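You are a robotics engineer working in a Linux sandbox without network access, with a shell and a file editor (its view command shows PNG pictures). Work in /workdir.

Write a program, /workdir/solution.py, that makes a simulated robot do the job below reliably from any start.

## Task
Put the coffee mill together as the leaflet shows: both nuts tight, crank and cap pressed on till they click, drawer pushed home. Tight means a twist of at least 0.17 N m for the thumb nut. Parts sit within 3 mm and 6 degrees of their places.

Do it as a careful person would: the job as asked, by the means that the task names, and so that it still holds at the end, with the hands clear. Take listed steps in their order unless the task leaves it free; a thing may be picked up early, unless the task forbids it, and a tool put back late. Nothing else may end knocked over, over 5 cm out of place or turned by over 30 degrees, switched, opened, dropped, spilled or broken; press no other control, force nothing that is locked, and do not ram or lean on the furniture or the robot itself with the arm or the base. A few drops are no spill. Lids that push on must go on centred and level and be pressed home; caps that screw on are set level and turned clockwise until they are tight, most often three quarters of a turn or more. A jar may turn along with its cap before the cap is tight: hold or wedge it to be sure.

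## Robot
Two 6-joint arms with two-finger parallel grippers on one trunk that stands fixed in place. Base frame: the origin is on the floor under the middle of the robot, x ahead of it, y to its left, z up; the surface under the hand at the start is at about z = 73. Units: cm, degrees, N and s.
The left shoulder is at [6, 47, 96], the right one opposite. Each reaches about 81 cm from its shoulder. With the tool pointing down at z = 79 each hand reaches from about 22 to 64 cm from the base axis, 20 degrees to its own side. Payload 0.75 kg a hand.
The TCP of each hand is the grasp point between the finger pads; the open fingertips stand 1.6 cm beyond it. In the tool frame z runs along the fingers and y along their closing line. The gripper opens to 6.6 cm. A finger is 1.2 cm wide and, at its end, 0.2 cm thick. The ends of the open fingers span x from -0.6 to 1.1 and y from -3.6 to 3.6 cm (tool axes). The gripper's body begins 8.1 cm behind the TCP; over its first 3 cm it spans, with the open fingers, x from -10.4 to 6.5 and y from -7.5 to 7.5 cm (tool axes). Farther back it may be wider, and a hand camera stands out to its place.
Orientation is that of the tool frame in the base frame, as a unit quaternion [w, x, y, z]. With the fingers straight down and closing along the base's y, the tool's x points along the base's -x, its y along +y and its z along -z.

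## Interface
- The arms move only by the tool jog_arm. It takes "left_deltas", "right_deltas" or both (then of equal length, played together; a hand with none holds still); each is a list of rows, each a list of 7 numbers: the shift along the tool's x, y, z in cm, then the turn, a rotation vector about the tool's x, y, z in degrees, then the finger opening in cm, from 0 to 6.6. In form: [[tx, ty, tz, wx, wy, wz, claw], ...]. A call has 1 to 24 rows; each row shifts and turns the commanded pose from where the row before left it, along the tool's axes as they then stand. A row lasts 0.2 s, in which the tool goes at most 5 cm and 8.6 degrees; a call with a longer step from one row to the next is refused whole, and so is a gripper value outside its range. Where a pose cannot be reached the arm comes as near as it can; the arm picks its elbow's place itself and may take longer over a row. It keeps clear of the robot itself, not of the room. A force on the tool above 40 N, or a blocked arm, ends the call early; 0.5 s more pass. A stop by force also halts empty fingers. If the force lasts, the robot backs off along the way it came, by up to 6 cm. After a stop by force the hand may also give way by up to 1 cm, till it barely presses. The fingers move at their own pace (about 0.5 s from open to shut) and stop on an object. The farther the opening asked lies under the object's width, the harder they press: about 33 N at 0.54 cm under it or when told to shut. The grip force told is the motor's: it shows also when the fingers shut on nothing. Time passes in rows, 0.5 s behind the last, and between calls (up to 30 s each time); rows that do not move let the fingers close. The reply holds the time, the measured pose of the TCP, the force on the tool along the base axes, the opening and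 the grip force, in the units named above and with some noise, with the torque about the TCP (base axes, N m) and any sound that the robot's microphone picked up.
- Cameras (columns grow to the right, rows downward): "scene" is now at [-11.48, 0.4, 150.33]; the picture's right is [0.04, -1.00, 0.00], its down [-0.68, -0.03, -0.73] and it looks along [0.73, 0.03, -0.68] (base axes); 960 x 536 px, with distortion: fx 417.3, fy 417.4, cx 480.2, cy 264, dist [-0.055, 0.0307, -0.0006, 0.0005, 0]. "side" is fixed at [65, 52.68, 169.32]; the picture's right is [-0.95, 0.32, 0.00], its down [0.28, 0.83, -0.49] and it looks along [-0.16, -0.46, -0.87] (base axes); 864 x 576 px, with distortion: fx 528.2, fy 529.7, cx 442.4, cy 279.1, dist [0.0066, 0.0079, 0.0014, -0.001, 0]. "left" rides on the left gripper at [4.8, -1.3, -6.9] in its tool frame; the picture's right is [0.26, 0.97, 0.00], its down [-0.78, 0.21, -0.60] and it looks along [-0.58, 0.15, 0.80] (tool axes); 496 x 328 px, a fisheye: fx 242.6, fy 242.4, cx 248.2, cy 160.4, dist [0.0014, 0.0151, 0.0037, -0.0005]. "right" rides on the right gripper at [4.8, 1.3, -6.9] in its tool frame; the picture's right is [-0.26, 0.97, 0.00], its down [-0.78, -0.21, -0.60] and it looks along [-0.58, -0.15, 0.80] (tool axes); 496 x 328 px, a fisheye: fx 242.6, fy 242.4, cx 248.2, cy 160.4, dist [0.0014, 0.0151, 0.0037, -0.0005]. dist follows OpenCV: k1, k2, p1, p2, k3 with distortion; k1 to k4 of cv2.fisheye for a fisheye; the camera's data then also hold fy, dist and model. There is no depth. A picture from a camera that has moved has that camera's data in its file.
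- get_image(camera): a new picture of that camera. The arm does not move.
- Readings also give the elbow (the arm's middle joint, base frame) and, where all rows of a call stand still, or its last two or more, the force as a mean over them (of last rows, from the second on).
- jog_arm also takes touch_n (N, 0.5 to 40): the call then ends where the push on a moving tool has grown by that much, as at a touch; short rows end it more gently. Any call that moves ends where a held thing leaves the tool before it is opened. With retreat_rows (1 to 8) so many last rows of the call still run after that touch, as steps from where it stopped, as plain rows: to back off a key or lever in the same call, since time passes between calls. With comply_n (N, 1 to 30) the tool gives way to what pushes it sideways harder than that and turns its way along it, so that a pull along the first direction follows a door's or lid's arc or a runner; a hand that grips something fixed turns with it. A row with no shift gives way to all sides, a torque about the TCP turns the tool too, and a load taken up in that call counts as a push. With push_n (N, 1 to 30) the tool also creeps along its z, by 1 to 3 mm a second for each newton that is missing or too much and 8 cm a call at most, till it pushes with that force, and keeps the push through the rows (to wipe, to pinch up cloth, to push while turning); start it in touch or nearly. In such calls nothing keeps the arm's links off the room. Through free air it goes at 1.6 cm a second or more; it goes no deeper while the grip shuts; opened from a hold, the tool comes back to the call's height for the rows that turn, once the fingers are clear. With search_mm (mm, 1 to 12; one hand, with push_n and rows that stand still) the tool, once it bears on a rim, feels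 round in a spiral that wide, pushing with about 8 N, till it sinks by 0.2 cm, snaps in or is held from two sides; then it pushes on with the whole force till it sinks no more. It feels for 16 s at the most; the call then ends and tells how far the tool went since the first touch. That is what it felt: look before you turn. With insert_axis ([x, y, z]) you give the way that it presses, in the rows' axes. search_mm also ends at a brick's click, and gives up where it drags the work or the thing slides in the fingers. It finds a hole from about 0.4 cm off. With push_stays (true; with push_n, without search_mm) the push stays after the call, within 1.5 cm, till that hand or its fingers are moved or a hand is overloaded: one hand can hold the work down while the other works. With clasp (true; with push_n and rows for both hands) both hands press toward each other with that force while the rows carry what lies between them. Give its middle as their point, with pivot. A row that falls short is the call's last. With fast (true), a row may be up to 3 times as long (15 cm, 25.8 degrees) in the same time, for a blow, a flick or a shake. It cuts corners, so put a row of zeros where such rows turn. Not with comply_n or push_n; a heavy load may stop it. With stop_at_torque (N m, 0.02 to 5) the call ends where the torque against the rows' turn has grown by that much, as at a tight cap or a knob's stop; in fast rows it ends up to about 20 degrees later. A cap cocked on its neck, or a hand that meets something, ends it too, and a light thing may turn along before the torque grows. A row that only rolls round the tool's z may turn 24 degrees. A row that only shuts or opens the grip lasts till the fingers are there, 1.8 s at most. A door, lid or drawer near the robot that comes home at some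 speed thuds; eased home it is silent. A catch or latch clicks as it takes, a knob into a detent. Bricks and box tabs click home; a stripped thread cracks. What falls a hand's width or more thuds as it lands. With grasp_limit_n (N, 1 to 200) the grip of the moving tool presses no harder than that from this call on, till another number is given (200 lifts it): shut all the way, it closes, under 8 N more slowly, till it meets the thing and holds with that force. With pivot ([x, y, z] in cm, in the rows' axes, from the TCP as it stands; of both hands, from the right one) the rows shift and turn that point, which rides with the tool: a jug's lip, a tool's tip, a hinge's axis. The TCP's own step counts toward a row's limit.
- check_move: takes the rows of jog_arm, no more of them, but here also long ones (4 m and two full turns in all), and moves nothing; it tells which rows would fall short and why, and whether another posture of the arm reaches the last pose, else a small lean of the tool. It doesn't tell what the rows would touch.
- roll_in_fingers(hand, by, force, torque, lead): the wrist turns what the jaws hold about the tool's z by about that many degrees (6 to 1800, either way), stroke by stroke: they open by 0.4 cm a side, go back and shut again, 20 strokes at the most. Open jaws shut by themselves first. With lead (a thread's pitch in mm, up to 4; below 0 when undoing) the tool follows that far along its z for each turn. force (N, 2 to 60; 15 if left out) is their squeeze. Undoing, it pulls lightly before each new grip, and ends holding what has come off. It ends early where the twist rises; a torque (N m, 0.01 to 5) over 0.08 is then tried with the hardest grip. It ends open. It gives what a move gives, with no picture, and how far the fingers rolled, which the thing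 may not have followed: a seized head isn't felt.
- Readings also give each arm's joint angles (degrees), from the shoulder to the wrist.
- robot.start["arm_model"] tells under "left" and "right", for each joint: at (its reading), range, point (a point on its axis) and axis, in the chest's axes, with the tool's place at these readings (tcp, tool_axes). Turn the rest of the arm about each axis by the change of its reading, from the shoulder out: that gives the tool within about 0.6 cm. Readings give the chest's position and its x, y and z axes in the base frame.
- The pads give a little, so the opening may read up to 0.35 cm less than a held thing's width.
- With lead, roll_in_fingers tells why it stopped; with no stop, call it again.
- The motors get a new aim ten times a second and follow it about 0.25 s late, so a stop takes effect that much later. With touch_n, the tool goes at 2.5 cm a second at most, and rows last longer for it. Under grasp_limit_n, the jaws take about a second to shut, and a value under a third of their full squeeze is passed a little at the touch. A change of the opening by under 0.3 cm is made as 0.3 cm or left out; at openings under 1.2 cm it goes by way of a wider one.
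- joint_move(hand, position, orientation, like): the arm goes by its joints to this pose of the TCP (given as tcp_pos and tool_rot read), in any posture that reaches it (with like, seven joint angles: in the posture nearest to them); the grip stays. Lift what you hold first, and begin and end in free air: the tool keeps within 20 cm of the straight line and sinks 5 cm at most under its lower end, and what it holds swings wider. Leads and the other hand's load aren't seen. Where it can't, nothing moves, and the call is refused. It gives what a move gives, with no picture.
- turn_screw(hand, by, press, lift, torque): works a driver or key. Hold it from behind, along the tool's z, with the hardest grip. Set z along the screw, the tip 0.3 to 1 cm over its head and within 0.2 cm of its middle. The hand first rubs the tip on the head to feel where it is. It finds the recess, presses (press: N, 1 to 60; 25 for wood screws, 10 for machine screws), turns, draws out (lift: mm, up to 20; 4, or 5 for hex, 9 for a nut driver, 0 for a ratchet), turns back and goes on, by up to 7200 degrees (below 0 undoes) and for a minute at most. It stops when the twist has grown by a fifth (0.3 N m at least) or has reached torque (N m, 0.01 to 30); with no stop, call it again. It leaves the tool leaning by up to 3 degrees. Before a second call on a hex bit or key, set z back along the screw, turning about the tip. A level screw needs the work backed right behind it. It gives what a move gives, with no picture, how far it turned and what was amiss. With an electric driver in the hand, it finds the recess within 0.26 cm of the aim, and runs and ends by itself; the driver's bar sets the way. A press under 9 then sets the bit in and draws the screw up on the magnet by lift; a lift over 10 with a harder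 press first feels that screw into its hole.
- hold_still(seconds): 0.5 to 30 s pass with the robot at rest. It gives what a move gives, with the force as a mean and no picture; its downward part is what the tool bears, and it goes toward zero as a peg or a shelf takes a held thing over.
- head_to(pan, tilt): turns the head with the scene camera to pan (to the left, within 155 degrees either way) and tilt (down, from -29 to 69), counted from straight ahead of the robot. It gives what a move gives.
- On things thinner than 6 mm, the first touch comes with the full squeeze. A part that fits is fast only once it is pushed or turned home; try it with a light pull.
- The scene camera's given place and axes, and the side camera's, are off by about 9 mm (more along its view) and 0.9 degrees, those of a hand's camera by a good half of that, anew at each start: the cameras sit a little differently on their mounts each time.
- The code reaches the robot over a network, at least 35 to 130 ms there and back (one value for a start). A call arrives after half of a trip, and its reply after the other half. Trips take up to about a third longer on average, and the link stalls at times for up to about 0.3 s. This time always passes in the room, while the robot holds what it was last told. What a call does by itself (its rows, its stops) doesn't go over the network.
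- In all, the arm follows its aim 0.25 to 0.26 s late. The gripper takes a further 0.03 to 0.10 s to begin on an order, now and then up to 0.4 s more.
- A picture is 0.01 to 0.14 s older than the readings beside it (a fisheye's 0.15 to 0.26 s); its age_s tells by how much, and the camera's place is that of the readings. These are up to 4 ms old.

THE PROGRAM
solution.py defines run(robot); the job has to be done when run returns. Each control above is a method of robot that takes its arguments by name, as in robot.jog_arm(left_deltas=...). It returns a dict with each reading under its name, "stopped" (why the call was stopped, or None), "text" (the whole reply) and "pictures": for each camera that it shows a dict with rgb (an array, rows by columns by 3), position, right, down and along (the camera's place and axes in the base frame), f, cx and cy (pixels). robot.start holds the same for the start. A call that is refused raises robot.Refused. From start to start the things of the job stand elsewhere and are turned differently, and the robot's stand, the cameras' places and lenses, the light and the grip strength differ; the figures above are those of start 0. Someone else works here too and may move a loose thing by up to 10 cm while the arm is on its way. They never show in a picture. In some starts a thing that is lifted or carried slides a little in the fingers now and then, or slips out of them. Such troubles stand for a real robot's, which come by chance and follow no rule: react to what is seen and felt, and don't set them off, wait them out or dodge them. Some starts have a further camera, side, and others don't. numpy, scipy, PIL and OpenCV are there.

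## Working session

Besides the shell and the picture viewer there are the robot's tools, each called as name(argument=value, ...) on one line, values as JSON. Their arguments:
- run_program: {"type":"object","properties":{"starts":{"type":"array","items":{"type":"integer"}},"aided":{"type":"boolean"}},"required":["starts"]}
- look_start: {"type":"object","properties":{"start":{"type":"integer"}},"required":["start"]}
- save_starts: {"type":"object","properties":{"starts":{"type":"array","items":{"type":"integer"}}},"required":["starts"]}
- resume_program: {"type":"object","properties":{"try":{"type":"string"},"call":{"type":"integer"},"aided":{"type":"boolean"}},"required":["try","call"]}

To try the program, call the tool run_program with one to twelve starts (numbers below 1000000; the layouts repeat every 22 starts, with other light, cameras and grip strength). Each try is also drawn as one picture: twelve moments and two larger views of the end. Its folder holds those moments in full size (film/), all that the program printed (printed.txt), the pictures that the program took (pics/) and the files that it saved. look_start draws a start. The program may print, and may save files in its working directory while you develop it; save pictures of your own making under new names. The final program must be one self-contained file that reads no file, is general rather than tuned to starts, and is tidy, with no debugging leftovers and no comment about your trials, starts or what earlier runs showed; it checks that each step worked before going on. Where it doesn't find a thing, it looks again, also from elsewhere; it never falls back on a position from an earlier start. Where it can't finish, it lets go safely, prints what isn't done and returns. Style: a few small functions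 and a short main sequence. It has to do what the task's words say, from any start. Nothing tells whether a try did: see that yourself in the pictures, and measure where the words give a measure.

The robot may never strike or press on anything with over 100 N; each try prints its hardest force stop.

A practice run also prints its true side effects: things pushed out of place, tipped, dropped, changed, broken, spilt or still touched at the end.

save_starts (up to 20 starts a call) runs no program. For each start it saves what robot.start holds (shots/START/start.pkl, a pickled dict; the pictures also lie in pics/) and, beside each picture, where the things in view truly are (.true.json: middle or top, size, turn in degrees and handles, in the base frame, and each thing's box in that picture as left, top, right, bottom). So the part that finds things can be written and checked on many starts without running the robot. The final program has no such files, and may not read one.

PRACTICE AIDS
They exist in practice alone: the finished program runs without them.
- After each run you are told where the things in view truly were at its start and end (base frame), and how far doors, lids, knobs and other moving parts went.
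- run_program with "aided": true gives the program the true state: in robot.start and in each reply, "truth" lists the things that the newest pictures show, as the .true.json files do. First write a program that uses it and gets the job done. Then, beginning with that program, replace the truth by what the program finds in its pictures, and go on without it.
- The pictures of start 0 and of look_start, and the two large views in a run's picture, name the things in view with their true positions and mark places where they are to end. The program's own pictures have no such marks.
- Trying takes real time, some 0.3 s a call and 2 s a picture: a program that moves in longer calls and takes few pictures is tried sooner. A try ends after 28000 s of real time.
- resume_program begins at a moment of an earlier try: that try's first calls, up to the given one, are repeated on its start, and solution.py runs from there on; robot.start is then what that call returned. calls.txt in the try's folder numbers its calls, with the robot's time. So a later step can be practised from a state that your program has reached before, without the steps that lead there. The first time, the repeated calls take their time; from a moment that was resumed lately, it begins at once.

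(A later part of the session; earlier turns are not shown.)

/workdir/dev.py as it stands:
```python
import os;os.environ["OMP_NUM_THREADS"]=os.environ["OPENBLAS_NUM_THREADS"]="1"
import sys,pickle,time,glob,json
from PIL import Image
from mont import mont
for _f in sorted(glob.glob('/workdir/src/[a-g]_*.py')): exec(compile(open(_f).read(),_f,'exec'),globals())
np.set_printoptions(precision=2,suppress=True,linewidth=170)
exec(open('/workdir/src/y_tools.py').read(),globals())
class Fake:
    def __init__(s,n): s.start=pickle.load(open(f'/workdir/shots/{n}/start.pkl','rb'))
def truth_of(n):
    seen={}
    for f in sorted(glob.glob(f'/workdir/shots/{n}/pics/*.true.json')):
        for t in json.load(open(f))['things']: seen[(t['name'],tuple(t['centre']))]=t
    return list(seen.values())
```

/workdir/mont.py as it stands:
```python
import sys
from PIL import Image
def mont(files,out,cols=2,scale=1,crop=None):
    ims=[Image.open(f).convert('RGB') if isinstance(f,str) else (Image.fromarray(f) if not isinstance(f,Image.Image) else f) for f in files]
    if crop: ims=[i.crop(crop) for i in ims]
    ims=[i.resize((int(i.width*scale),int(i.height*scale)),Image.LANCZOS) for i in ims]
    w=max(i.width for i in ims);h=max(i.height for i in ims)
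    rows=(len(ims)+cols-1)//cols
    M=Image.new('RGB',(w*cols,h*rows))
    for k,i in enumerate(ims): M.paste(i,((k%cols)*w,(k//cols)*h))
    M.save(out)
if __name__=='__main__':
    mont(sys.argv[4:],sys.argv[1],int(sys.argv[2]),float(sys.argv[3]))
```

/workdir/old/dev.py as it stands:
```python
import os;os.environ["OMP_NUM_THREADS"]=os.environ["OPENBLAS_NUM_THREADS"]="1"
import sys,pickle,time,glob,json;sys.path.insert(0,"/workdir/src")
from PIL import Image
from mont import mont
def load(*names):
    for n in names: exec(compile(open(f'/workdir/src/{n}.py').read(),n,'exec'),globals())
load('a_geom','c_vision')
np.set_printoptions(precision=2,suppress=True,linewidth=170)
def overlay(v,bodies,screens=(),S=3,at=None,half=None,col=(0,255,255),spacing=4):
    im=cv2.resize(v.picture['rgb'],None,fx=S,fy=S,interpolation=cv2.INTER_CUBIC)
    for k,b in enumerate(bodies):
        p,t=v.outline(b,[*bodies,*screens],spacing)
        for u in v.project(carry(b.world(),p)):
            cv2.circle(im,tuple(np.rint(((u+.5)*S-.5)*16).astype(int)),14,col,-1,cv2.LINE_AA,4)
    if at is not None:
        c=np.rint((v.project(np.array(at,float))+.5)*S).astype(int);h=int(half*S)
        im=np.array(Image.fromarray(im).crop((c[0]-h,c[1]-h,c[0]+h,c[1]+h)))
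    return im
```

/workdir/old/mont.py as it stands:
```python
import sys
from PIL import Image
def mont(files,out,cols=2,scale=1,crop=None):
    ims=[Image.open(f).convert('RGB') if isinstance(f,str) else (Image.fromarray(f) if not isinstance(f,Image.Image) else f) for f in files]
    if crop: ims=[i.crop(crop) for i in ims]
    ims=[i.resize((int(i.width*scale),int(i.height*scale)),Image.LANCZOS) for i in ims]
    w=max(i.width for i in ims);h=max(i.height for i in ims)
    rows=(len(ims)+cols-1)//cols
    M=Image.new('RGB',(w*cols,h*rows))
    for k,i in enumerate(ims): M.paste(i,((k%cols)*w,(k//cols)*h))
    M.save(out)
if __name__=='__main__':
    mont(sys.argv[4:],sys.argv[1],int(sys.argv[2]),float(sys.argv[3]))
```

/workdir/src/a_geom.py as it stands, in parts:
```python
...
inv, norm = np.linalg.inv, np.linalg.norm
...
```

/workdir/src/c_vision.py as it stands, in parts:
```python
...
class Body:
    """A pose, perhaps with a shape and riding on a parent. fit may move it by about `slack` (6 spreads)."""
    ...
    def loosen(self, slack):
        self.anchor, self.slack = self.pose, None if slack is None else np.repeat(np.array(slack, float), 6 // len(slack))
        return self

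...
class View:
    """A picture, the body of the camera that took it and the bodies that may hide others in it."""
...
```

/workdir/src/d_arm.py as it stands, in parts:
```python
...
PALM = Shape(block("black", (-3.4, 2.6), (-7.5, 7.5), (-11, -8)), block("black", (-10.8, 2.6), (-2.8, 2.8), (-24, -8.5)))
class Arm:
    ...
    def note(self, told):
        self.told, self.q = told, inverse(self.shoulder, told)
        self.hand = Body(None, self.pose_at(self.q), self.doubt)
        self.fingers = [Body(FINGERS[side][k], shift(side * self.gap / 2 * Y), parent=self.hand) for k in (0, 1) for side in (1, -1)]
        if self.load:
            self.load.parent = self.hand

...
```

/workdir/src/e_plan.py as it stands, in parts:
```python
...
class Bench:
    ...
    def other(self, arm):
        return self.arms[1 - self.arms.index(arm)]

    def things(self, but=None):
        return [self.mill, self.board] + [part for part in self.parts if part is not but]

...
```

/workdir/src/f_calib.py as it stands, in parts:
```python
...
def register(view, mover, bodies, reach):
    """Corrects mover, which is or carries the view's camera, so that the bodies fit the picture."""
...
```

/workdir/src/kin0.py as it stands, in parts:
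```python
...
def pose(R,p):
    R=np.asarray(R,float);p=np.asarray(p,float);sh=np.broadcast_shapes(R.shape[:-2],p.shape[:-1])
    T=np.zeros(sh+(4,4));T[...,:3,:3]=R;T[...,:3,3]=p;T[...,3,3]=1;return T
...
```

run_program(starts=[0,1,2,3,4,5,6,7,8,9,10], aided=true)

```text
start 0: the program ran to its end; ended at 502 s after 246 calls; force stops 0; side effects: none; picture: runs/034_start0/film.png
truly, at the start (base frame, cm): burr spindle middle [65.2, 10.2, 79.5], turned -70.0 degrees; burr ring middle [40.7, -2.2, 74.9], turned 144.0 degrees; bean hopper middle [59.3, -12.5, 77.2], turned -173.0 degrees; hopper lid middle [41.8, -26.8, 75.4], turned -149.0 degrees; setting collar middle [50.7, -37.5, 73.6], turned -27.0 degrees; grounds drawer middle [44.7, 13.8, 76.4], turned -93.0 degrees; thumb nut middle [48.7, -13.7, 75.3], turned -56.0 degrees; thumb nut middle [52.2, -25.7, 75.3], turned 2.0 degrees; mill crank middle [58.5, 35.9, 74.8], turned 25.0 degrees; spindle cap middle [63.3, -35.6, 73.9], turned 179.0 degrees; mill box middle [55.5, 0.5, 79.1], turned -90.0 degrees; coffee mill board middle [54.5, 0.5, 73.7], turned -90.0 degrees
truly, at the end (base frame, cm): burr spindle middle [65.2, 10.2, 79.5], turned -70.0 degrees; burr ring middle [40.7, -2.2, 74.9], turned 144.0 degrees; bean hopper middle [59.3, -12.5, 77.2], turned -173.0 degrees; hopper lid middle [41.8, -26.8, 75.4], turned -149.0 degrees; setting collar middle [50.7, -37.5, 73.6], turned -27.0 degrees; grounds drawer middle [44.7, 13.8, 76.4], turned -93.0 degrees; thumb nut middle [48.7, -13.7, 75.3], turned -56.0 degrees; thumb nut middle [52.2, -25.7, 75.3], turned 2.0 degrees; mill crank middle [58.5, 35.9, 74.8], turned 25.0 degrees; spindle cap middle [63.3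, -35.6, 73.9], turned 179.0 degrees; coffee mill leaflet middle [80.4, 26.2, 86.3], turned -92.0 degrees; mill box middle [55.5, 0.5, 79.1], turned -90.0 degrees; coffee mill board middle [54.5, 0.5, 73.7], turned -90.0 degrees

start 1: the program ran to its end; ended at 439 s after 233 calls; force stops 0; side effects: none; picture: runs/034_start1/film.png
truly, at the start (base frame, cm): burr spindle middle [62.4, 26.7, 79.5], turned -98.0 degrees; burr ring middle [50.8, 29.4, 75.3], turned 32.0 degrees; bean hopper middle [54.5, -19.5, 77.2], turned 0.0 degrees; hopper lid middle [68.4, -28.9, 74.9], turned 98.0 degrees; setting collar middle [40.6, -19.6, 74.5], turned 63.0 degrees; grounds drawer middle [39.9, 14.0, 76.0], turned 177.0 degrees; thumb nut middle [44.5, -28.2, 75.3], turned -166.0 degrees; thumb nut middle [58.6, -38.0, 75.3], turned 157.0 degrees; mill crank middle [56.9, 33.1, 74.9], turned -75.0 degrees; spindle cap middle [42.7, -32.5, 75.4], turned -120.0 degrees; mill box middle [55.5, -4.5, 79.1], turned -90.0 degrees; coffee mill board middle [54.5, -4.5, 73.7], turned -90.0 degrees
truly, at the end (base frame, cm): burr spindle middle [62.4, 26.7, 79.5], turned -98.0 degrees; burr ring middle [50.8, 29.4, 75.3], turned 32.0 degrees; bean hopper middle [54.5, -19.5, 77.2], turned 0.0 degrees; hopper lid middle [68.4, -28.9, 74.9], turned 98.0 degrees; setting collar middle [40.6, -19.6, 74.5], turned 64.0 degrees; grounds drawer middle [39.9, 14.0, 76.0], turned 177.0 degrees; thumb nut middle [44.5, -28.2, 75.3], turned -166.0 degrees; thumb nut middle [60.0, -30.5, 75.3], turned 162.0 degrees; mill crank middle [56.9, 33.1, 74.9], turned -75.0 degrees; spindle cap middle [42.7, -32.5, 75.4], turned -120.0 degrees; coffee mill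 leaflet middle [78.8, 15.3, 86.3], turned -90.0 degrees; mill box middle [55.5, -4.5, 79.1], turned -90.0 degrees; coffee mill board middle [54.5, -4.5, 73.7], turned -90.0 degrees

start 2: the program ran to its end; ended at 458 s after 232 calls; force stops 0; side effects: none; picture: runs/034_start2/film.png
truly, at the start (base frame, cm): burr spindle middle [66.4, 23.8, 79.5], turned 142.0 degrees; burr ring middle [52.8, 24.7, 75.3], turned 73.0 degrees; bean hopper middle [54.5, -14.5, 77.2], turned 0.0 degrees; hopper lid middle [67.0, -23.7, 75.4], turned 80.0 degrees; setting collar middle [42.4, -12.7, 75.1], turned -35.0 degrees; grounds drawer middle [39.8, 4.0, 76.1], turned -26.0 degrees; thumb nut middle [53.2, -27.4, 75.3], turned -16.0 degrees; thumb nut middle [62.3, -29.7, 75.3], turned -167.0 degrees; mill crank middle [55.3, 38.6, 74.6], turned -14.0 degrees; spindle cap middle [49.6, -9.0, 75.4], turned -130.0 degrees; mill box middle [55.5, 0.5, 79.1], turned -90.0 degrees; coffee mill board middle [54.5, 0.5, 73.7], turned -90.0 degrees
truly, at the end (base frame, cm): burr spindle middle [66.4, 23.8, 79.5], turned 142.0 degrees; burr ring middle [52.8, 24.7, 75.3], turned 73.0 degrees; bean hopper middle [54.5, -14.5, 77.2], turned 0.0 degrees; hopper lid middle [67.0, -23.7, 75.4], turned 80.0 degrees; setting collar middle [42.4, -12.7, 75.1], turned -35.0 degrees; grounds drawer middle [39.8, 4.0, 76.1], turned -26.0 degrees; thumb nut middle [53.2, -27.4, 75.3], turned -16.0 degrees; thumb nut middle [57.5, -23.3, 75.3], turned -165.0 degrees; mill crank middle [55.3, 38.6, 74.6], turned -14.0 degrees; spindle cap middle [49.6, -9.0, 75.4], turned -130.0 degrees; coffee mill leaflet middle [81.7, 18.9, 86.3], turned -87.0 degrees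; mill box middle [55.5, 0.5, 79.1], turned -90.0 degrees; coffee mill board middle [54.5, 0.5, 73.7], turned -90.0 degrees

start 3: the program ran to its end; ended at 451 s after 233 calls; force stops 0; side effects: none; picture: runs/034_start3/film.png
truly, at the start (base frame, cm): burr spindle middle [65.2, 13.4, 79.5], turned -159.0 degrees; burr ring middle [41.6, 13.7, 75.3], turned 161.0 degrees; bean hopper middle [51.0, -22.5, 77.2], turned 166.0 degrees; hopper lid middle [62.5, -45.5, 74.9], turned 142.0 degrees; setting collar middle [66.8, -19.7, 75.1], turned 59.0 degrees; grounds drawer middle [41.7, -6.2, 76.4], turned 1.0 degrees; thumb nut middle [45.4, -39.9, 75.3], turned -77.0 degrees; thumb nut middle [61.5, -32.2, 75.3], turned 45.0 degrees; mill crank middle [58.4, 20.7, 75.6], turned 95.0 degrees; spindle cap middle [55.1, -38.9, 75.4], turned -163.0 degrees; mill box middle [55.5, -9.5, 79.1], turned -90.0 degrees; coffee mill board middle [54.5, -9.5, 73.7], turned -90.0 degrees
truly, at the end (base frame, cm): burr spindle middle [65.2, 13.4, 79.5], turned -159.0 degrees; burr ring middle [41.6, 13.7, 75.3], turned 161.0 degrees; bean hopper middle [51.0, -22.5, 77.2], turned 166.0 degrees; hopper lid middle [62.5, -45.5, 74.9], turned 142.0 degrees; setting collar middle [66.8, -19.7, 75.1], turned 59.0 degrees; grounds drawer middle [41.7, -6.2, 76.4], turned 1.0 degrees; thumb nut middle [45.4, -39.9, 75.3], turned -77.0 degrees; thumb nut middle [61.5, -32.2, 75.3], turned 45.0 degrees; mill crank middle [58.4, 20.7, 75.6], turned 95.0 degrees; spindle cap middle [55.1, -38.9, 75.4], turned -163.0 degrees; mill box middle [55.5, -9.5, 79.1], turned -90.0 degrees; coffee mill board middle [54.5, -9.5, 73.7], turned -90.0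 degrees; coffee mill leaflet middle [80.8, 6.7, 86.3], turned -95.0 degrees

start 4: the program ran to its end; ended at 473 s after 244 calls; force stops 0; side effects: none; picture: runs/034_start4/film.png
truly, at the start (base frame, cm): burr spindle middle [63.1, 30.9, 79.5], turned -25.0 degrees; burr ring middle [52.4, 17.1, 75.3], turned 165.0 degrees; bean hopper middle [54.5, -14.5, 77.2], turned 0.0 degrees; hopper lid middle [65.4, -22.4, 75.4], turned 101.0 degrees; setting collar middle [53.6, -29.9, 75.1], turned -69.0 degrees; grounds drawer middle [40.2, 12.3, 76.2], turned 136.0 degrees; thumb nut middle [43.9, -8.5, 75.3], turned -15.0 degrees; thumb nut middle [42.8, -22.9, 75.3], turned 58.0 degrees; mill crank middle [53.8, 26.0, 75.6], turned 140.0 degrees; spindle cap middle [43.8, -4.3, 75.4], turned -162.0 degrees; mill box middle [55.5, 0.5, 79.1], turned -90.0 degrees; coffee mill board middle [54.5, 0.5, 73.7], turned -90.0 degrees
truly, at the end (base frame, cm): burr spindle middle [63.1, 30.9, 79.5], turned -25.0 degrees; burr ring middle [52.4, 17.1, 75.3], turned 165.0 degrees; bean hopper middle [54.5, -14.5, 77.2], turned 0.0 degrees; hopper lid middle [65.4, -22.4, 75.4], turned 101.0 degrees; setting collar middle [53.6, -29.9, 75.1], turned -69.0 degrees; grounds drawer middle [40.2, 12.3, 76.2], turned 136.0 degrees; thumb nut middle [43.9, -8.5, 75.3], turned -15.0 degrees; thumb nut middle [42.8, -22.9, 75.3], turned 58.0 degrees; mill crank middle [53.8, 26.0, 75.6], turned 140.0 degrees; spindle cap middle [43.8, -4.3, 75.4], turned -162.0 degrees; coffee mill leaflet middle [79.1, 26.2, 86.3], turned -90.0 degrees; mill box middle [55.5, 0.5, 79.1], turned -90.0 degrees; coffee mill board middle [54.5, 0.5, 73.7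], turned -90.0 degrees

start 5: the program ran to its end; ended at 474 s after 242 calls; force stops 0; side effects: none; picture: runs/034_start5/film.png
truly, at the start (base frame, cm): burr spindle middle [55.7, 34.1, 79.5], turned -9.0 degrees; burr ring middle [40.7, 19.6, 74.9], turned -65.0 degrees; bean hopper middle [39.6, -17.9, 76.6], turned -78.0 degrees; hopper lid middle [64.7, -29.5, 75.4], turned 37.0 degrees; setting collar middle [42.6, -33.3, 75.1], turned -156.0 degrees; grounds drawer middle [51.4, 13.4, 76.4], turned -90.0 degrees; thumb nut middle [45.9, -6.4, 75.3], turned -33.0 degrees; thumb nut middle [57.2, -30.0, 75.3], turned -128.0 degrees; mill crank middle [53.4, 28.2, 75.6], turned -164.0 degrees; spindle cap middle [67.2, -14.6, 75.4], turned -165.0 degrees; mill box middle [55.5, 0.5, 79.1], turned -90.0 degrees; coffee mill board middle [54.5, 0.5, 73.7], turned -90.0 degrees
truly, at the end (base frame, cm): burr spindle middle [55.7, 34.1, 79.5], turned -9.0 degrees; burr ring middle [40.7, 19.6, 74.9], turned -65.0 degrees; bean hopper middle [39.6, -17.9, 76.6], turned -78.0 degrees; hopper lid middle [64.7, -29.5, 75.4], turned 37.0 degrees; setting collar middle [42.6, -33.3, 75.1], turned -156.0 degrees; grounds drawer middle [51.4, 13.4, 76.4], turned -90.0 degrees; thumb nut middle [45.9, -6.4, 75.3], turned -33.0 degrees; thumb nut middle [57.2, -30.0, 75.3], turned -128.0 degrees; mill crank middle [53.4, 28.2, 75.6], turned -164.0 degrees; spindle cap middle [67.2, -14.6, 75.4], turned -165.0 degrees; coffee mill leaflet middle [80.5, 22.4, 86.3], turned -87.0 degrees; mill box middle [55.5, 0.5, 79.1], turned -90.0 degrees; coffee mill board middle [54.5, 0.5, 73.7], turned -90.0 degrees

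start 6: the program ran to its end; ended at 444 s after 228 calls; force stops 0; side effects: none; picture: runs/034_start6/film.png
truly, at the start (base frame, cm): burr spindle middle [61.7, 28.5, 79.5], turned 180.0 degrees; burr ring middle [42.0, 5.0, 75.3], turned 9.0 degrees; bean hopper middle [57.9, -13.9, 77.2], turned -6.0 degrees; hopper lid middle [64.5, -34.2, 75.4], turned -72.0 degrees; setting collar middle [40.4, -4.0, 74.4], turned -97.0 degrees; grounds drawer middle [53.1, 19.9, 76.4], turned 106.0 degrees; thumb nut middle [49.5, -26.2, 75.3], turned -137.0 degrees; thumb nut middle [65.3, -23.2, 75.3], turned 35.0 degrees; mill crank middle [53.7, 30.0, 76.1], turned 0.0 degrees; spindle cap middle [47.7, -15.9, 75.4], turned -110.0 degrees; mill box middle [55.5, 0.5, 79.1], turned -90.0 degrees; coffee mill board middle [54.5, 0.5, 73.7], turned -90.0 degrees
truly, at the end (base frame, cm): burr spindle middle [61.7, 28.5, 79.5], turned 180.0 degrees; burr ring middle [42.0, 5.0, 75.3], turned 9.0 degrees; bean hopper middle [57.9, -13.9, 77.2], turned -6.0 degrees; hopper lid middle [64.5, -34.2, 75.4], turned -72.0 degrees; setting collar middle [40.4, -4.0, 74.4], turned -97.0 degrees; grounds drawer middle [53.1, 19.9, 76.4], turned 106.0 degrees; thumb nut middle [49.5, -26.2, 75.3], turned -137.0 degrees; thumb nut middle [65.3, -23.2, 75.3], turned 35.0 degrees; mill crank middle [53.7, 30.0, 76.1], turned 0.0 degrees; spindle cap middle [47.7, -15.9, 75.4], turned -110.0 degrees; mill box middle [55.5, 0.5, 79.1], turned -90.0 degrees; coffee mill board middle [54.5, 0.5, 73.7], turned -90.0 degrees; coffee mill leaflet middle [82.1, 22.8, 86.3], turned -93.0 degrees

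start 7: the program ran to its end; ended at 436 s after 228 calls; force stops 0; side effects: none; picture: runs/034_start7/film.png
truly, at the start (base frame, cm): burr spindle middle [59.3, 32.4, 78.0], turned -7.0 degrees; burr ring middle [45.3, 21.1, 75.3], turned -176.0 degrees; bean hopper middle [54.5, -19.5, 77.2], turned 0.0 degrees; hopper lid middle [68.4, -32.2, 74.9], turned -63.0 degrees; setting collar middle [48.8, -37.4, 75.1], turned 96.0 degrees; grounds drawer middle [40.1, 10.7, 76.1], turned -133.0 degrees; thumb nut middle [67.1, -20.8, 75.3], turned -102.0 degrees; thumb nut middle [37.9, -15.5, 73.8], turned -91.0 degrees; mill crank middle [58.6, 21.0, 75.6], turned 86.0 degrees; spindle cap middle [59.0, -34.9, 75.4], turned -142.0 degrees; mill box middle [55.5, -4.5, 79.1], turned -90.0 degrees; coffee mill board middle [54.5, -4.5, 73.7], turned -90.0 degrees
truly, at the end (base frame, cm): burr spindle middle [59.3, 32.4, 78.0], turned -7.0 degrees; burr ring middle [45.3, 21.1, 75.3], turned -176.0 degrees; bean hopper middle [54.5, -19.5, 77.2], turned 0.0 degrees; hopper lid middle [68.4, -32.2, 74.9], turned -63.0 degrees; setting collar middle [48.8, -37.4, 75.1], turned 96.0 degrees; grounds drawer middle [40.1, 10.7, 76.1], turned -133.0 degrees; thumb nut middle [67.1, -20.8, 75.3], turned -102.0 degrees; thumb nut middle [37.9, -15.5, 73.8], turned -91.0 degrees; mill crank middle [58.6, 21.0, 75.6], turned 86.0 degrees; spindle cap middle [59.0, -34.9, 75.4], turned -142.0 degrees; coffee mill leaflet middle [82.1, 17.1, 86.3], turned -88.0 degrees; mill box middle [55.5, -4.5, 79.1], turned -90.0 degrees; coffee mill board middle [54.5, -4.5, 73.7], turned -90.0 degrees

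start 8: the program ran to its end; ended at 461 s after 234 calls; force stops 0; side effects: none; picture: runs/034_start8/film.png
truly, at the start (base frame, cm): burr spindle middle [60.3, 25.4, 79.5], turned 105.0 degrees; burr ring middle [40.5, 19.9, 74.8], turned -160.0 degrees; bean hopper middle [54.0, -10.3, 77.2], turned 179.0 degrees; hopper lid middle [67.4, -17.0, 75.3], turned -158.0 degrees; setting collar middle [53.7, -26.8, 75.1], turned -90.0 degrees; grounds drawer middle [42.3, 0.3, 76.4], turned -10.0 degrees; thumb nut middle [40.4, -14.8, 74.0], turned 87.0 degrees; thumb nut middle [52.3, -37.9, 73.8], turned 120.0 degrees; mill crank middle [51.3, 37.7, 75.6], turned 89.0 degrees; spindle cap middle [43.7, -26.5, 75.4], turned -40.0 degrees; mill box middle [55.5, 0.5, 79.1], turned -90.0 degrees; coffee mill board middle [54.5, 0.5, 73.7], turned -90.0 degrees
truly, at the end (base frame, cm): burr spindle middle [60.3, 25.4, 79.5], turned 105.0 degrees; burr ring middle [40.5, 19.9, 74.8], turned -160.0 degrees; bean hopper middle [54.0, -10.3, 77.2], turned 179.0 degrees; hopper lid middle [67.4, -17.0, 75.3], turned -158.0 degrees; setting collar middle [53.7, -26.8, 75.1], turned -90.0 degrees; grounds drawer middle [42.3, 0.3, 76.4], turned -10.0 degrees; thumb nut middle [40.4, -14.8, 74.0], turned 87.0 degrees; thumb nut middle [52.3, -37.9, 73.8], turned 120.0 degrees; mill crank middle [51.3, 37.7, 75.6], turned 89.0 degrees; spindle cap middle [43.7, -26.5, 75.4], turned -40.0 degrees; coffee mill leaflet middle [80.3, 30.1, 86.3], turned -94.0 degrees; mill box middle [55.5, 0.5, 79.1], turned -90.0 degrees; coffee mill board middle [54.5, 0.5, 73.7], turned -90.0 degrees

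start 9: the program ran to its end; ended at 456 s after 236 calls; force stops 0; side effects: none; picture: runs/034_start9/film.png
truly, at the start (base frame, cm): burr spindle middle [65.5, 24.0, 79.5], turned 1.0 degrees; burr ring middle [51.4, 6.1, 75.3], turned -105.0 degrees; bean hopper middle [54.5, -19.5, 77.2], turned 0.0 degrees; hopper lid middle [42.0, -24.4, 75.4], turned -27.0 degrees; setting collar middle [42.7, -37.8, 75.1], turned -78.0 degrees; grounds drawer middle [42.1, 18.6, 76.4], turned 167.0 degrees; thumb nut middle [42.3, -6.9, 75.3], turned -63.0 degrees; thumb nut middle [64.0, -35.4, 75.3], turned -116.0 degrees; mill crank middle [54.6, 27.8, 75.4], turned -59.0 degrees; spindle cap middle [63.9, -27.9, 75.4], turned 104.0 degrees; mill box middle [55.5, -4.5, 79.1], turned -90.0 degrees; coffee mill board middle [54.5, -4.5, 73.7], turned -90.0 degrees
truly, at the end (base frame, cm): burr spindle middle [65.5, 24.0, 79.5], turned 1.0 degrees; burr ring middle [51.4, 6.1, 75.3], turned -105.0 degrees; bean hopper middle [54.5, -19.5, 77.2], turned 0.0 degrees; hopper lid middle [42.0, -24.4, 75.4], turned -27.0 degrees; setting collar middle [42.7, -37.8, 75.1], turned -78.0 degrees; grounds drawer middle [42.1, 18.6, 76.4], turned 167.0 degrees; thumb nut middle [42.3, -6.9, 75.3], turned -63.0 degrees; thumb nut middle [64.0, -35.4, 75.3], turned -116.0 degrees; mill crank middle [54.6, 27.8, 75.4], turned -59.0 degrees; spindle cap middle [63.9, -27.9, 75.4], turned 104.0 degrees; mill box middle [55.5, -4.5, 79.1], turned -90.0 degrees; coffee mill board middle [54.5, -4.5, 73.7], turned -90.0 degrees; coffee mill leaflet middle [79.8, 12.2, 86.3], turned -90.0 degrees

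start 10: the program ran to its end; ended at 452 s after 236 calls; force stops 0; side effects: none; picture: runs/034_start10/film.png
truly, at the start (base frame, cm): burr spindle middle [58.2, 34.5, 79.5], turned -148.0 degrees; burr ring middle [43.9, 29.2, 75.3], turned -117.0 degrees; bean hopper middle [40.8, -19.5, 77.1], turned -17.0 degrees; hopper lid middle [58.7, -33.6, 75.4], turned -87.0 degrees; setting collar middle [50.2, -36.1, 74.5], turned 87.0 degrees; grounds drawer middle [41.1, 1.8, 76.4], turned 102.0 degrees; thumb nut middle [43.2, -8.8, 75.3], turned -93.0 degrees; thumb nut middle [68.5, -18.9, 74.0], turned -39.0 degrees; mill crank middle [55.5, 21.0, 75.6], turned -102.0 degrees; spindle cap middle [42.4, -27.5, 75.4], turned -179.0 degrees; mill box middle [55.5, 0.5, 79.1], turned -90.0 degrees; coffee mill board middle [54.5, 0.5, 73.7], turned -90.0 degrees; coffee mill leaflet middle [79.6, 19.1, 86.3], turned -92.0 degrees
truly, at the end (base frame, cm): burr spindle middle [58.2, 34.5, 79.5], turned -148.0 degrees; burr ring middle [43.9, 29.2, 75.3], turned -117.0 degrees; bean hopper middle [40.8, -19.5, 77.1], turned -17.0 degrees; hopper lid middle [61.4, -29.1, 75.4], turned -87.0 degrees; setting collar middle [50.2, -36.1, 74.5], turned 87.0 degrees; grounds drawer middle [41.1, 1.8, 76.4], turned 102.0 degrees; thumb nut middle [43.2, -8.8, 75.3], turned -93.0 degrees; thumb nut middle [68.5, -18.9, 74.0], turned -39.0 degrees; mill crank middle [55.5, 21.0, 75.6], turned -102.0 degrees; spindle cap middle [42.4, -27.5, 75.4], turned -179.0 degrees; coffee mill leaflet middle [79.6, 19.1, 86.3], turned -92.0 degrees; mill box middle [55.5, 0.5, 79.1], turned -90.0 degrees; coffee mill board middle [54.5, 0.5, 73.7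], turned -90.0 degrees
```

```bash
cd /workdir; ls -la runs/034*/data.pkl | head -3; tail -qn1 runs/034*/log.txt | cut -c1-100; df -h /workdir | tail -1
```

```text
-rw-r--r-- 1 agent agent 15597562 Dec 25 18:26 runs/034_start0/data.pkl
-rw-r--r-- 1 agent agent 16775783 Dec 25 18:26 runs/034_start1/data.pkl
-rw-r--r-- 1 agent agent 17995153 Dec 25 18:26 runs/034_start10/data.pkl
 245  244   followed left q [-23.  41.  80.  18.  59. -39.] miss [-0.07 -0.28 -0.49 -0.    0.65  0.2
 232  228   followed left q [-29.  41.  81.  26.  57. -40.] miss [-0.05 -0.04  0.06 -0.29 -0.19  0.3
 235  217   followed left q [-37.  47.  79.  57.  77.  36.] miss [ 0.07 -0.14  0.37  0.04  0.03 -0.0
 231  227   followed left q [-23.  33.  93.  22.  53. -36.] miss [-0.13 -0.17  0.16  0.38  0.09 -0.4
 232  219   followed left q [-37.  49.  61.  16.  68. -31.] miss [ 0.22 -0.06  0.01 -0.29  0.1   0.1
 243  236   followed left q [-23.  37.  76.  10.  49. -64.] miss [ 0.07  0.17 -0.24 -0.12  0.08 -0.0
 241  230   followed left q [-26.  32.  85.  15.  61. -35.] miss [ 0.12 -0.06  0.27  0.03 -0.04  0.3
 227  218   followed left q [-34.  35.  87.  24.  58. -35.] miss [ 0.06  0.07  0.1   0.17  0.03 -0.2
 227  220   followed left q [-27.  42.  69.  19.  69. -32.] miss [-0.    0.34 -0.47  0.16  0.07 -0.0
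 233  224   followed left q [-26.  28. 100.  25.  53. -39.] miss [ 0.11 -0.07 -0.17 -0.07  0.09 -0.0
 235  225   followed left q [-34.  42.  77.  24.  64. -33.] miss [-0.09  0.22  0.06  0.01 -0.03 -0.1
/dev/vda        252G  3.0G   79G   4% /
```

run_program(starts=[11,12,13,14,15,16,17,18,19,20,21], aided=true)

```text
start 11: the program ran to its end; ended at 426 s after 227 calls; force stops 0; side effects: none; picture: runs/035_start11/film.png
truly, at the start (base frame, cm): burr spindle middle [54.8, 13.2, 79.5], turned -40.0 degrees; burr ring middle [48.1, 29.2, 75.3], turned 78.0 degrees; bean hopper middle [56.2, -15.9, 77.2], turned -177.0 degrees; hopper lid middle [41.7, -27.4, 75.4], turned -54.0 degrees; setting collar middle [61.8, -36.1, 75.1], turned -151.0 degrees; grounds drawer middle [42.6, -1.5, 76.4], turned -5.0 degrees; thumb nut middle [54.5, -35.0, 75.3], turned -65.0 degrees; thumb nut middle [49.6, -26.0, 75.3], turned -120.0 degrees; mill crank middle [57.1, 24.1, 75.6], turned -73.0 degrees; spindle cap middle [56.0, -26.9, 75.4], turned -64.0 degrees; mill box middle [55.5, -4.5, 79.1], turned -90.0 degrees; coffee mill board middle [54.5, -4.5, 73.7], turned -90.0 degrees
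truly, at the end (base frame, cm): burr spindle middle [54.8, 13.2, 79.5], turned -40.0 degrees; burr ring middle [48.1, 29.2, 75.3], turned 78.0 degrees; bean hopper middle [56.2, -15.9, 77.2], turned -177.0 degrees; hopper lid middle [41.7, -27.4, 75.4], turned -54.0 degrees; setting collar middle [61.8, -36.1, 75.1], turned -151.0 degrees; grounds drawer middle [42.6, -1.5, 76.4], turned -5.0 degrees; thumb nut middle [54.5, -35.0, 75.3], turned -65.0 degrees; thumb nut middle [49.6, -26.0, 75.3], turned -120.0 degrees; mill crank middle [57.1, 24.1, 75.6], turned -73.0 degrees; spindle cap middle [56.0, -26.9, 75.4], turned -64.0 degrees; mill box middle [55.5, -4.5, 79.1], turned -90.0 degrees; coffee mill board middle [54.5, -4.5, 73.7], turned -90.0 degrees; coffee mill leaflet middle [80.5, 24.7, 86.3], turned -91.0 degrees

start 12: the program ran to its end; ended at 457 s after 241 calls; force stops 0; side effects: none; picture: runs/035_start12/film.png
truly, at the start (base frame, cm): burr spindle middle [55.3, 21.0, 79.5], turned 111.0 degrees; burr ring middle [50.0, 22.0, 75.3], turned -90.0 degrees; bean hopper middle [50.8, -18.2, 77.2], turned -1.0 degrees; hopper lid middle [66.8, -14.7, 75.4], turned 157.0 degrees; setting collar middle [42.3, -28.6, 75.1], turned -3.0 degrees; grounds drawer middle [40.1, 17.2, 76.1], turned -158.0 degrees; thumb nut middle [62.1, -21.8, 75.3], turned 125.0 degrees; thumb nut middle [43.5, 3.7, 75.3], turned -90.0 degrees; mill crank middle [53.6, 29.4, 75.6], turned -121.0 degrees; spindle cap middle [42.4, -11.9, 75.4], turned -7.0 degrees; mill box middle [55.5, 0.5, 79.1], turned -90.0 degrees; coffee mill board middle [54.5, 0.5, 73.7], turned -90.0 degrees
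truly, at the end (base frame, cm): burr spindle middle [55.3, 21.0, 79.5], turned 111.0 degrees; burr ring middle [50.0, 22.0, 75.3], turned -90.0 degrees; bean hopper middle [50.8, -18.2, 77.2], turned -1.0 degrees; hopper lid middle [66.8, -14.7, 75.4], turned 157.0 degrees; setting collar middle [42.3, -28.6, 75.1], turned -3.0 degrees; grounds drawer middle [40.1, 17.2, 76.1], turned -158.0 degrees; thumb nut middle [62.1, -21.8, 75.3], turned 125.0 degrees; thumb nut middle [43.5, 3.7, 75.3], turned -90.0 degrees; mill crank middle [47.3, 30.1, 75.6], turned -149.0 degrees; spindle cap middle [42.4, -11.9, 75.4], turned -7.0 degrees; mill box middle [55.5, 0.5, 79.1], turned -90.0 degrees; coffee mill board middle [54.5, 0.5, 73.7], turned -90.0 degrees; coffee mill leaflet middle [80.5, 28.7, 86.3], turned -87.0 degrees

start 13: the program ran to its end; ended at 475 s after 244 calls; force stops 0; side effects: none; picture: runs/035_start13/film.png
truly, at the start (base frame, cm): burr spindle middle [62.4, 28.6, 79.5], turned -67.0 degrees; burr ring middle [50.0, 17.0, 75.3], turned -90.0 degrees; bean hopper middle [64.0, -35.2, 77.2], turned -144.0 degrees; hopper lid middle [51.2, -31.7, 75.4], turned -178.0 degrees; setting collar middle [40.7, -7.9, 74.5], turned -140.0 degrees; grounds drawer middle [50.1, -19.1, 76.4], turned 49.0 degrees; thumb nut middle [47.8, -40.6, 74.0], turned -111.0 degrees; thumb nut middle [42.1, -1.9, 75.3], turned 48.0 degrees; mill crank middle [62.9, 14.6, 75.6], turned 92.0 degrees; spindle cap middle [64.8, -6.9, 75.4], turned -26.0 degrees; mill box middle [55.5, -4.5, 79.1], turned -90.0 degrees; coffee mill board middle [54.5, -4.5, 73.7], turned -90.0 degrees
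truly, at the end (base frame, cm): burr spindle middle [62.4, 28.6, 79.5], turned -67.0 degrees; burr ring middle [50.0, 17.0, 75.3], turned -90.0 degrees; bean hopper middle [64.0, -35.2, 77.2], turned -144.0 degrees; hopper lid middle [51.2, -31.7, 75.4], turned -178.0 degrees; setting collar middle [40.7, -7.9, 74.5], turned -140.0 degrees; grounds drawer middle [50.1, -19.1, 76.4], turned 49.0 degrees; thumb nut middle [47.8, -40.6, 74.0], turned -111.0 degrees; thumb nut middle [45.4, -5.1, 75.3], turned 52.0 degrees; mill crank middle [62.9, 14.6, 75.6], turned 92.0 degrees; spindle cap middle [64.8, -6.9, 75.4], turned -26.0 degrees; coffee mill leaflet middle [81.0, 18.8, 86.3], turned -96.0 degrees; mill box middle [55.5, -4.5, 79.1], turned -90.0 degrees; coffee mill board middle [54.5, -4.5, 73.7], turned -90.0 degrees

start 14: the program ran to its end; ended at 469 s after 235 calls; force stops 0; side effects: none; picture: runs/035_start14/film.png
truly, at the start (base frame, cm): burr spindle middle [60.8, 33.2, 79.5], turned 7.0 degrees; burr ring middle [45.1, 6.2, 75.3], turned -93.0 degrees; bean hopper middle [60.8, -12.4, 77.2], turned -8.0 degrees; hopper lid middle [53.7, -35.6, 74.9], turned 113.0 degrees; setting collar middle [60.6, -28.1, 75.1], turned -136.0 degrees; grounds drawer middle [40.2, 23.4, 76.1], turned -15.0 degrees; thumb nut middle [42.9, -5.9, 75.3], turned 49.0 degrees; thumb nut middle [65.5, -34.1, 75.3], turned 91.0 degrees; mill crank middle [52.6, 29.3, 75.6], turned -64.0 degrees; spindle cap middle [46.8, -11.1, 75.4], turned 76.0 degrees; mill box middle [55.5, 0.5, 79.1], turned -90.0 degrees; coffee mill board middle [54.5, 0.5, 73.7], turned -90.0 degrees
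truly, at the end (base frame, cm): burr spindle middle [60.8, 33.2, 79.5], turned 7.0 degrees; burr ring middle [45.1, 6.2, 75.3], turned -93.0 degrees; bean hopper middle [60.8, -12.4, 77.2], turned -8.0 degrees; hopper lid middle [53.7, -35.6, 74.9], turned 113.0 degrees; setting collar middle [60.6, -28.1, 75.1], turned -136.0 degrees; grounds drawer middle [40.2, 23.4, 76.1], turned -15.0 degrees; thumb nut middle [42.9, -5.9, 75.3], turned 49.0 degrees; thumb nut middle [65.5, -34.1, 75.3], turned 91.0 degrees; mill crank middle [52.6, 29.3, 75.6], turned -64.0 degrees; spindle cap middle [46.8, -11.1, 75.4], turned 76.0 degrees; coffee mill leaflet middle [80.9, 22.2, 86.3], turned -89.0 degrees; mill box middle [55.5, 0.5, 79.1], turned -90.0 degrees; coffee mill board middle [54.5, 0.5, 73.7], turned -90.0 degrees

start 15: the program ran to its end; ended at 506 s after 249 calls; force stops 0; side effects: none; picture: runs/035_start15/film.png
truly, at the start (base frame, cm): burr spindle middle [56.4, 32.2, 78.0], turned -81.0 degrees; burr ring middle [46.3, 21.2, 75.3], turned 64.0 degrees; bean hopper middle [56.5, -17.5, 77.2], turned -165.0 degrees; hopper lid middle [68.5, -28.5, 74.9], turned 110.0 degrees; setting collar middle [63.1, -35.1, 75.1], turned -2.0 degrees; grounds drawer middle [51.4, 8.4, 76.4], turned -90.0 degrees; thumb nut middle [70.8, -19.3, 73.8], turned 119.0 degrees; thumb nut middle [44.3, -1.7, 75.3], turned -43.0 degrees; mill crank middle [61.1, 23.7, 75.6], turned 115.0 degrees; spindle cap middle [49.4, -26.2, 75.4], turned -177.0 degrees; mill box middle [55.5, -4.5, 79.1], turned -90.0 degrees; coffee mill board middle [54.5, -4.5, 73.7], turned -90.0 degrees
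truly, at the end (base frame, cm): burr spindle middle [56.4, 32.2, 78.0], turned -81.0 degrees; burr ring middle [46.3, 21.2, 75.3], turned 64.0 degrees; bean hopper middle [56.5, -17.5, 77.2], turned -165.0 degrees; hopper lid middle [68.5, -28.5, 74.9], turned 110.0 degrees; setting collar middle [54.9, -29.9, 75.1], turned -2.0 degrees; grounds drawer middle [51.4, 8.4, 76.4], turned -90.0 degrees; thumb nut middle [70.8, -19.3, 73.8], turned 119.0 degrees; thumb nut middle [44.3, -1.7, 75.3], turned -43.0 degrees; mill crank middle [61.1, 23.7, 75.6], turned 115.0 degrees; spindle cap middle [49.4, -26.2, 75.4], turned -177.0 degrees; coffee mill leaflet middle [81.0, 22.0, 86.3], turned -92.0 degrees; mill box middle [55.5, -4.5, 79.1], turned -90.0 degrees; coffee mill board middle [54.5, -4.5, 73.7], turned -90.0 degrees

start 16: the program ran to its end; ended at 456 s after 230 calls; force stops 0; side effects: none; picture: runs/035_start16/film.png
truly, at the start (base frame, cm): burr spindle middle [59.9, 25.1, 79.5], turned 52.0 degrees; burr ring middle [42.8, 4.1, 75.3], turned -105.0 degrees; bean hopper middle [53.8, -10.9, 77.2], turned -1.0 degrees; hopper lid middle [50.2, -24.9, 75.4], turned 94.0 degrees; setting collar middle [60.6, -21.6, 75.1], turned 48.0 degrees; grounds drawer middle [46.5, 20.0, 76.4], turned -28.0 degrees; thumb nut middle [40.3, -3.5, 74.0], turned -45.0 degrees; thumb nut middle [42.8, -16.8, 75.3], turned -169.0 degrees; mill crank middle [54.4, 30.7, 75.6], turned -28.0 degrees; spindle cap middle [56.7, -34.4, 75.4], turned 116.0 degrees; mill box middle [55.5, 0.5, 79.1], turned -90.0 degrees; coffee mill board middle [54.5, 0.5, 73.7], turned -90.0 degrees
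truly, at the end (base frame, cm): burr spindle middle [59.9, 25.1, 79.5], turned 52.0 degrees; burr ring middle [42.8, 4.1, 75.3], turned -105.0 degrees; bean hopper middle [53.8, -10.9, 77.2], turned -1.0 degrees; hopper lid middle [50.2, -24.9, 75.4], turned 94.0 degrees; setting collar middle [60.6, -21.6, 75.1], turned 48.0 degrees; grounds drawer middle [46.5, 20.0, 76.4], turned -28.0 degrees; thumb nut middle [40.3, -3.5, 74.0], turned -45.0 degrees; thumb nut middle [42.8, -16.8, 75.3], turned -169.0 degrees; mill crank middle [54.4, 30.7, 75.6], turned -28.0 degrees; spindle cap middle [56.7, -34.4, 75.4], turned 116.0 degrees; mill box middle [55.5, 0.5, 79.1], turned -90.0 degrees; coffee mill board middle [54.5, 0.5, 73.7], turned -90.0 degrees; coffee mill leaflet middle [81.2, 17.9, 86.3], turned -86.0 degrees

start 17: the program ran to its end; ended at 493 s after 248 calls; force stops 0; side effects: none; picture: runs/035_start17/film.png
truly, at the start (base frame, cm): burr spindle middle [62.9, 21.1, 79.5], turned -159.0 degrees; burr ring middle [44.2, 30.4, 75.3], turned -161.0 degrees; bean hopper middle [43.3, -13.4, 77.2], turned -1.0 degrees; hopper lid middle [67.1, -11.8, 75.4], turned 75.0 degrees; setting collar middle [56.4, -32.1, 75.1], turned -72.0 degrees; grounds drawer middle [46.6, 17.5, 76.4], turned -108.0 degrees; thumb nut middle [45.8, -2.9, 75.3], turned -101.0 degrees; thumb nut middle [45.8, 7.6, 75.3], turned 8.0 degrees; mill crank middle [58.3, 30.1, 75.6], turned -67.0 degrees; spindle cap middle [43.4, -32.9, 75.4], turned 90.0 degrees; mill box middle [55.5, 0.5, 79.1], turned -90.0 degrees; coffee mill board middle [54.5, 0.5, 73.7], turned -90.0 degrees
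truly, at the end (base frame, cm): burr spindle middle [62.9, 21.1, 79.5], turned -159.0 degrees; burr ring middle [44.2, 30.4, 75.3], turned -161.0 degrees; bean hopper middle [43.3, -13.4, 77.2], turned -1.0 degrees; hopper lid middle [67.1, -11.8, 75.4], turned 75.0 degrees; setting collar middle [56.4, -32.1, 75.1], turned -72.0 degrees; grounds drawer middle [46.6, 17.5, 76.4], turned -108.0 degrees; thumb nut middle [45.8, -2.9, 75.3], turned -101.0 degrees; thumb nut middle [45.8, 7.6, 75.3], turned 8.0 degrees; mill crank middle [58.3, 30.1, 75.6], turned -67.0 degrees; spindle cap middle [50.0, -28.2, 75.4], turned 89.0 degrees; coffee mill board middle [54.5, 0.5, 73.7], turned -90.0 degrees; mill box middle [55.5, 0.5, 79.1], turned -90.0 degrees; coffee mill leaflet middle [81.6, 22.4, 86.3], turned -93.0 degrees

start 18: the program ran to its end; ended at 468 s after 238 calls; force stops 0; side effects: none; picture: runs/035_start18/film.png
truly, at the start (base frame, cm): burr spindle middle [63.9, 9.8, 79.5], turned -162.0 degrees; burr ring middle [49.8, 24.3, 75.3], turned 72.0 degrees; bean hopper middle [54.5, -14.5, 77.2], turned 0.0 degrees; hopper lid middle [59.8, -25.0, 75.4], turned 72.0 degrees; setting collar middle [41.6, -22.6, 75.1], turned 44.0 degrees; grounds drawer middle [51.3, 13.4, 76.4], turned -90.0 degrees; thumb nut middle [44.3, -11.0, 75.3], turned -87.0 degrees; thumb nut middle [42.6, 0.2, 75.3], turned -81.0 degrees; mill crank middle [57.9, 39.6, 74.1], turned 62.0 degrees; spindle cap middle [66.6, -30.0, 75.4], turned 74.0 degrees; mill box middle [55.5, 0.5, 79.1], turned -90.0 degrees; coffee mill board middle [54.5, 0.5, 73.7], turned -90.0 degrees
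truly, at the end (base frame, cm): burr spindle middle [63.9, 9.8, 79.5], turned -162.0 degrees; burr ring middle [49.8, 24.3, 75.3], turned 72.0 degrees; bean hopper middle [54.5, -14.5, 77.2], turned 0.0 degrees; hopper lid middle [59.8, -25.0, 75.4], turned 72.0 degrees; setting collar middle [41.6, -22.6, 75.1], turned 44.0 degrees; grounds drawer middle [51.3, 13.4, 76.4], turned -90.0 degrees; thumb nut middle [44.3, -11.0, 75.3], turned -87.0 degrees; thumb nut middle [42.6, 0.2, 75.3], turned -81.0 degrees; mill crank middle [57.9, 39.6, 74.1], turned 62.0 degrees; spindle cap middle [66.6, -30.0, 75.4], turned 74.0 degrees; coffee mill leaflet middle [80.1, 21.8, 86.3], turned -93.0 degrees; mill box middle [55.5, 0.5, 79.1], turned -90.0 degrees; coffee mill board middle [54.5, 0.5, 73.7], turned -90.0 degrees

start 19: the program ran to its end; ended at 491 s after 248 calls; force stops 0; side effects: none; picture: runs/035_start19/film.png
truly, at the start (base frame, cm): burr spindle middle [65.1, 10.6, 79.5], turned -49.0 degrees; burr ring middle [47.0, 35.0, 75.3], turned -28.0 degrees; bean hopper middle [54.5, -14.5, 77.2], turned 0.0 degrees; hopper lid middle [61.1, -34.3, 75.4], turned -123.0 degrees; setting collar middle [41.9, -17.3, 75.1], turned -93.0 degrees; grounds drawer middle [46.8, 24.3, 76.4], turned 67.0 degrees; thumb nut middle [45.9, -3.2, 75.3], turned -175.0 degrees; thumb nut middle [69.2, -17.7, 74.2], turned -91.0 degrees; mill crank middle [54.5, 37.1, 74.9], turned -71.0 degrees; spindle cap middle [63.1, -8.6, 75.4], turned 65.0 degrees; mill box middle [55.5, 0.5, 79.1], turned -90.0 degrees; coffee mill board middle [54.5, 0.5, 73.7], turned -90.0 degrees
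truly, at the end (base frame, cm): burr spindle middle [65.1, 10.6, 79.5], turned -49.0 degrees; burr ring middle [47.0, 35.0, 75.3], turned -28.0 degrees; bean hopper middle [54.5, -14.5, 77.2], turned 0.0 degrees; hopper lid middle [61.1, -34.3, 75.4], turned -123.0 degrees; setting collar middle [41.9, -17.3, 75.1], turned -93.0 degrees; grounds drawer middle [46.8, 24.3, 76.4], turned 67.0 degrees; thumb nut middle [45.9, -3.2, 75.3], turned -175.0 degrees; thumb nut middle [69.2, -17.7, 74.2], turned -91.0 degrees; mill crank middle [54.5, 37.1, 74.9], turned -71.0 degrees; spindle cap middle [63.1, -8.6, 75.4], turned 65.0 degrees; coffee mill leaflet middle [79.2, 17.3, 86.3], turned -89.0 degrees; mill box middle [55.5, 0.5, 79.1], turned -90.0 degrees; coffee mill board middle [54.5, 0.5, 73.7], turned -90.0 degrees

start 20: the program ran to its end; ended at 466 s after 241 calls; force stops 0; side effects: none; picture: runs/035_start20/film.png
truly, at the start (base frame, cm): burr spindle middle [58.1, 27.9, 78.0], turned -123.0 degrees; burr ring middle [45.9, 11.3, 75.3], turned 80.0 degrees; bean hopper middle [56.6, -25.6, 77.2], turned 64.0 degrees; hopper lid middle [50.8, -42.2, 75.4], turned 152.0 degrees; setting collar middle [44.5, -30.0, 75.1], turned -120.0 degrees; grounds drawer middle [42.2, 1.4, 76.4], turned 1.0 degrees; thumb nut middle [67.2, -33.8, 75.3], turned -131.0 degrees; thumb nut middle [42.9, -15.6, 75.3], turned 44.0 degrees; mill crank middle [57.6, 18.4, 75.6], turned -155.0 degrees; spindle cap middle [65.2, -18.8, 75.4], turned 18.0 degrees; mill box middle [55.5, -9.5, 79.1], turned -90.0 degrees; coffee mill board middle [54.5, -9.5, 73.7], turned -90.0 degrees
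truly, at the end (base frame, cm): burr spindle middle [58.1, 27.9, 78.0], turned -123.0 degrees; burr ring middle [45.9, 11.3, 75.3], turned 80.0 degrees; bean hopper middle [56.6, -25.6, 77.2], turned 64.0 degrees; hopper lid middle [50.8, -42.2, 75.4], turned 152.0 degrees; setting collar middle [44.5, -30.0, 75.1], turned -120.0 degrees; grounds drawer middle [42.2, 1.4, 76.4], turned 1.0 degrees; thumb nut middle [67.2, -33.8, 75.3], turned -131.0 degrees; thumb nut middle [42.9, -15.6, 75.3], turned 44.0 degrees; mill crank middle [57.6, 18.4, 75.6], turned -155.0 degrees; spindle cap middle [65.2, -18.8, 75.4], turned 18.0 degrees; coffee mill leaflet middle [81.2, 12.9, 86.3], turned -90.0 degrees; mill box middle [55.5, -9.5, 79.1], turned -90.0 degrees; coffee mill board middle [54.5, -9.5, 73.7], turned -90.0 degrees

start 21: the program ran to its end; ended at 482 s after 249 calls; force stops 0; side effects: none; picture: runs/035_start21/film.png
truly, at the start (base frame, cm): burr spindle middle [60.3, 21.9, 79.5], turned -28.0 degrees; burr ring middle [45.3, -3.9, 75.3], turned 11.0 degrees; bean hopper middle [54.5, -24.5, 77.2], turned 0.0 degrees; hopper lid middle [40.6, -21.4, 74.9], turned 135.0 degrees; setting collar middle [68.4, -32.9, 74.5], turned 142.0 degrees; grounds drawer middle [44.5, 19.4, 76.4], turned -16.0 degrees; thumb nut middle [54.6, -31.3, 75.3], turned 165.0 degrees; thumb nut middle [65.8, -43.1, 75.3], turned 44.0 degrees; mill crank middle [55.3, 27.8, 74.1], turned 177.0 degrees; spindle cap middle [42.8, -13.6, 75.4], turned 38.0 degrees; mill box middle [55.5, -9.5, 79.1], turned -90.0 degrees; coffee mill board middle [54.5, -9.5, 73.7], turned -90.0 degrees
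truly, at the end (base frame, cm): burr spindle middle [60.3, 21.9, 79.5], turned -28.0 degrees; burr ring middle [45.3, -3.9, 75.3], turned 11.0 degrees; bean hopper middle [54.5, -24.5, 77.2], turned 0.0 degrees; hopper lid middle [40.6, -21.4, 74.9], turned 135.0 degrees; setting collar middle [68.4, -32.9, 74.5], turned 142.0 degrees; grounds drawer middle [44.5, 19.4, 76.4], turned -16.0 degrees; thumb nut middle [54.6, -31.3, 75.3], turned 165.0 degrees; thumb nut middle [65.8, -43.1, 75.3], turned 44.0 degrees; mill crank middle [55.3, 27.8, 74.1], turned 177.0 degrees; spindle cap middle [42.8, -13.6, 75.4], turned 38.0 degrees; coffee mill leaflet middle [81.5, 17.6, 86.3], turned -93.0 degrees; mill box middle [55.5, -9.5, 79.1], turned -90.0 degrees; coffee mill board middle [54.5, -9.5, 73.7], turned -90.0 degrees
```

```bash
cd /workdir; mkdir -p data; for n in $(seq 0 21); do cp runs/03[45]_start$n/data.pkl data/$n.pkl; done; cat >> dev.py <<'E'
def load(n):
    D=pickle.load(open(f'/workdir/data/{n}.pkl','rb'));b=Bench(Fake(n));b.board.pose=D['bench']['board'];V=[]
    for a,d in zip(b.arms,D['bench']['arms']): a.__dict__.update(d)
    for r in D['views']:
        p=dict(r['picture']);p['rgb']=cv2.imdecode(np.frombuffer(p['rgb'],np.uint8),1)
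        if r['side']:
            arm=b.arms[r['side']=='right'];o=b.other(arm);arm.gap,o.gap=r['told'][1],r['told'][3];arm.note(r['told'][0]);o.note(r['told'][2])
            v=View(p,Body(None,arm.mount,parent=arm.hand),b.things()+arm.fingers+o.fingers+[Body(PALM,o.hand.pose)])
        else:
            v=View(p,Body(None,r['camera'],(0.9,0.9)),b.things());register(v,v.camera,b.things(),20);v.camera.loosen(None)
        v.r=r;v.tag=r['tag'];V.append(v)
    b.D=b.board.pose@inv(D['F']);b.F=D['F'];b.truth=D['truth']
    return b,V
E
python3 - <<'E'
from dev import *
b,V=load(8)
print([(v.tag) for v in V].count('calib'),len(V))
ims=[v.picture['rgb'] for v in V if v.tag=='over']+[cv2.resize([v for v in V if v.tag=='scene'][0].picture['rgb'][120:448,240:736],(496,328))]
Image.fromarray(np.concatenate([np.concatenate(ims[i:i+3],1) for i in (0,3,6)])).save('/tmp/m.jpg',quality=90)
E
```

```text
16 65
```

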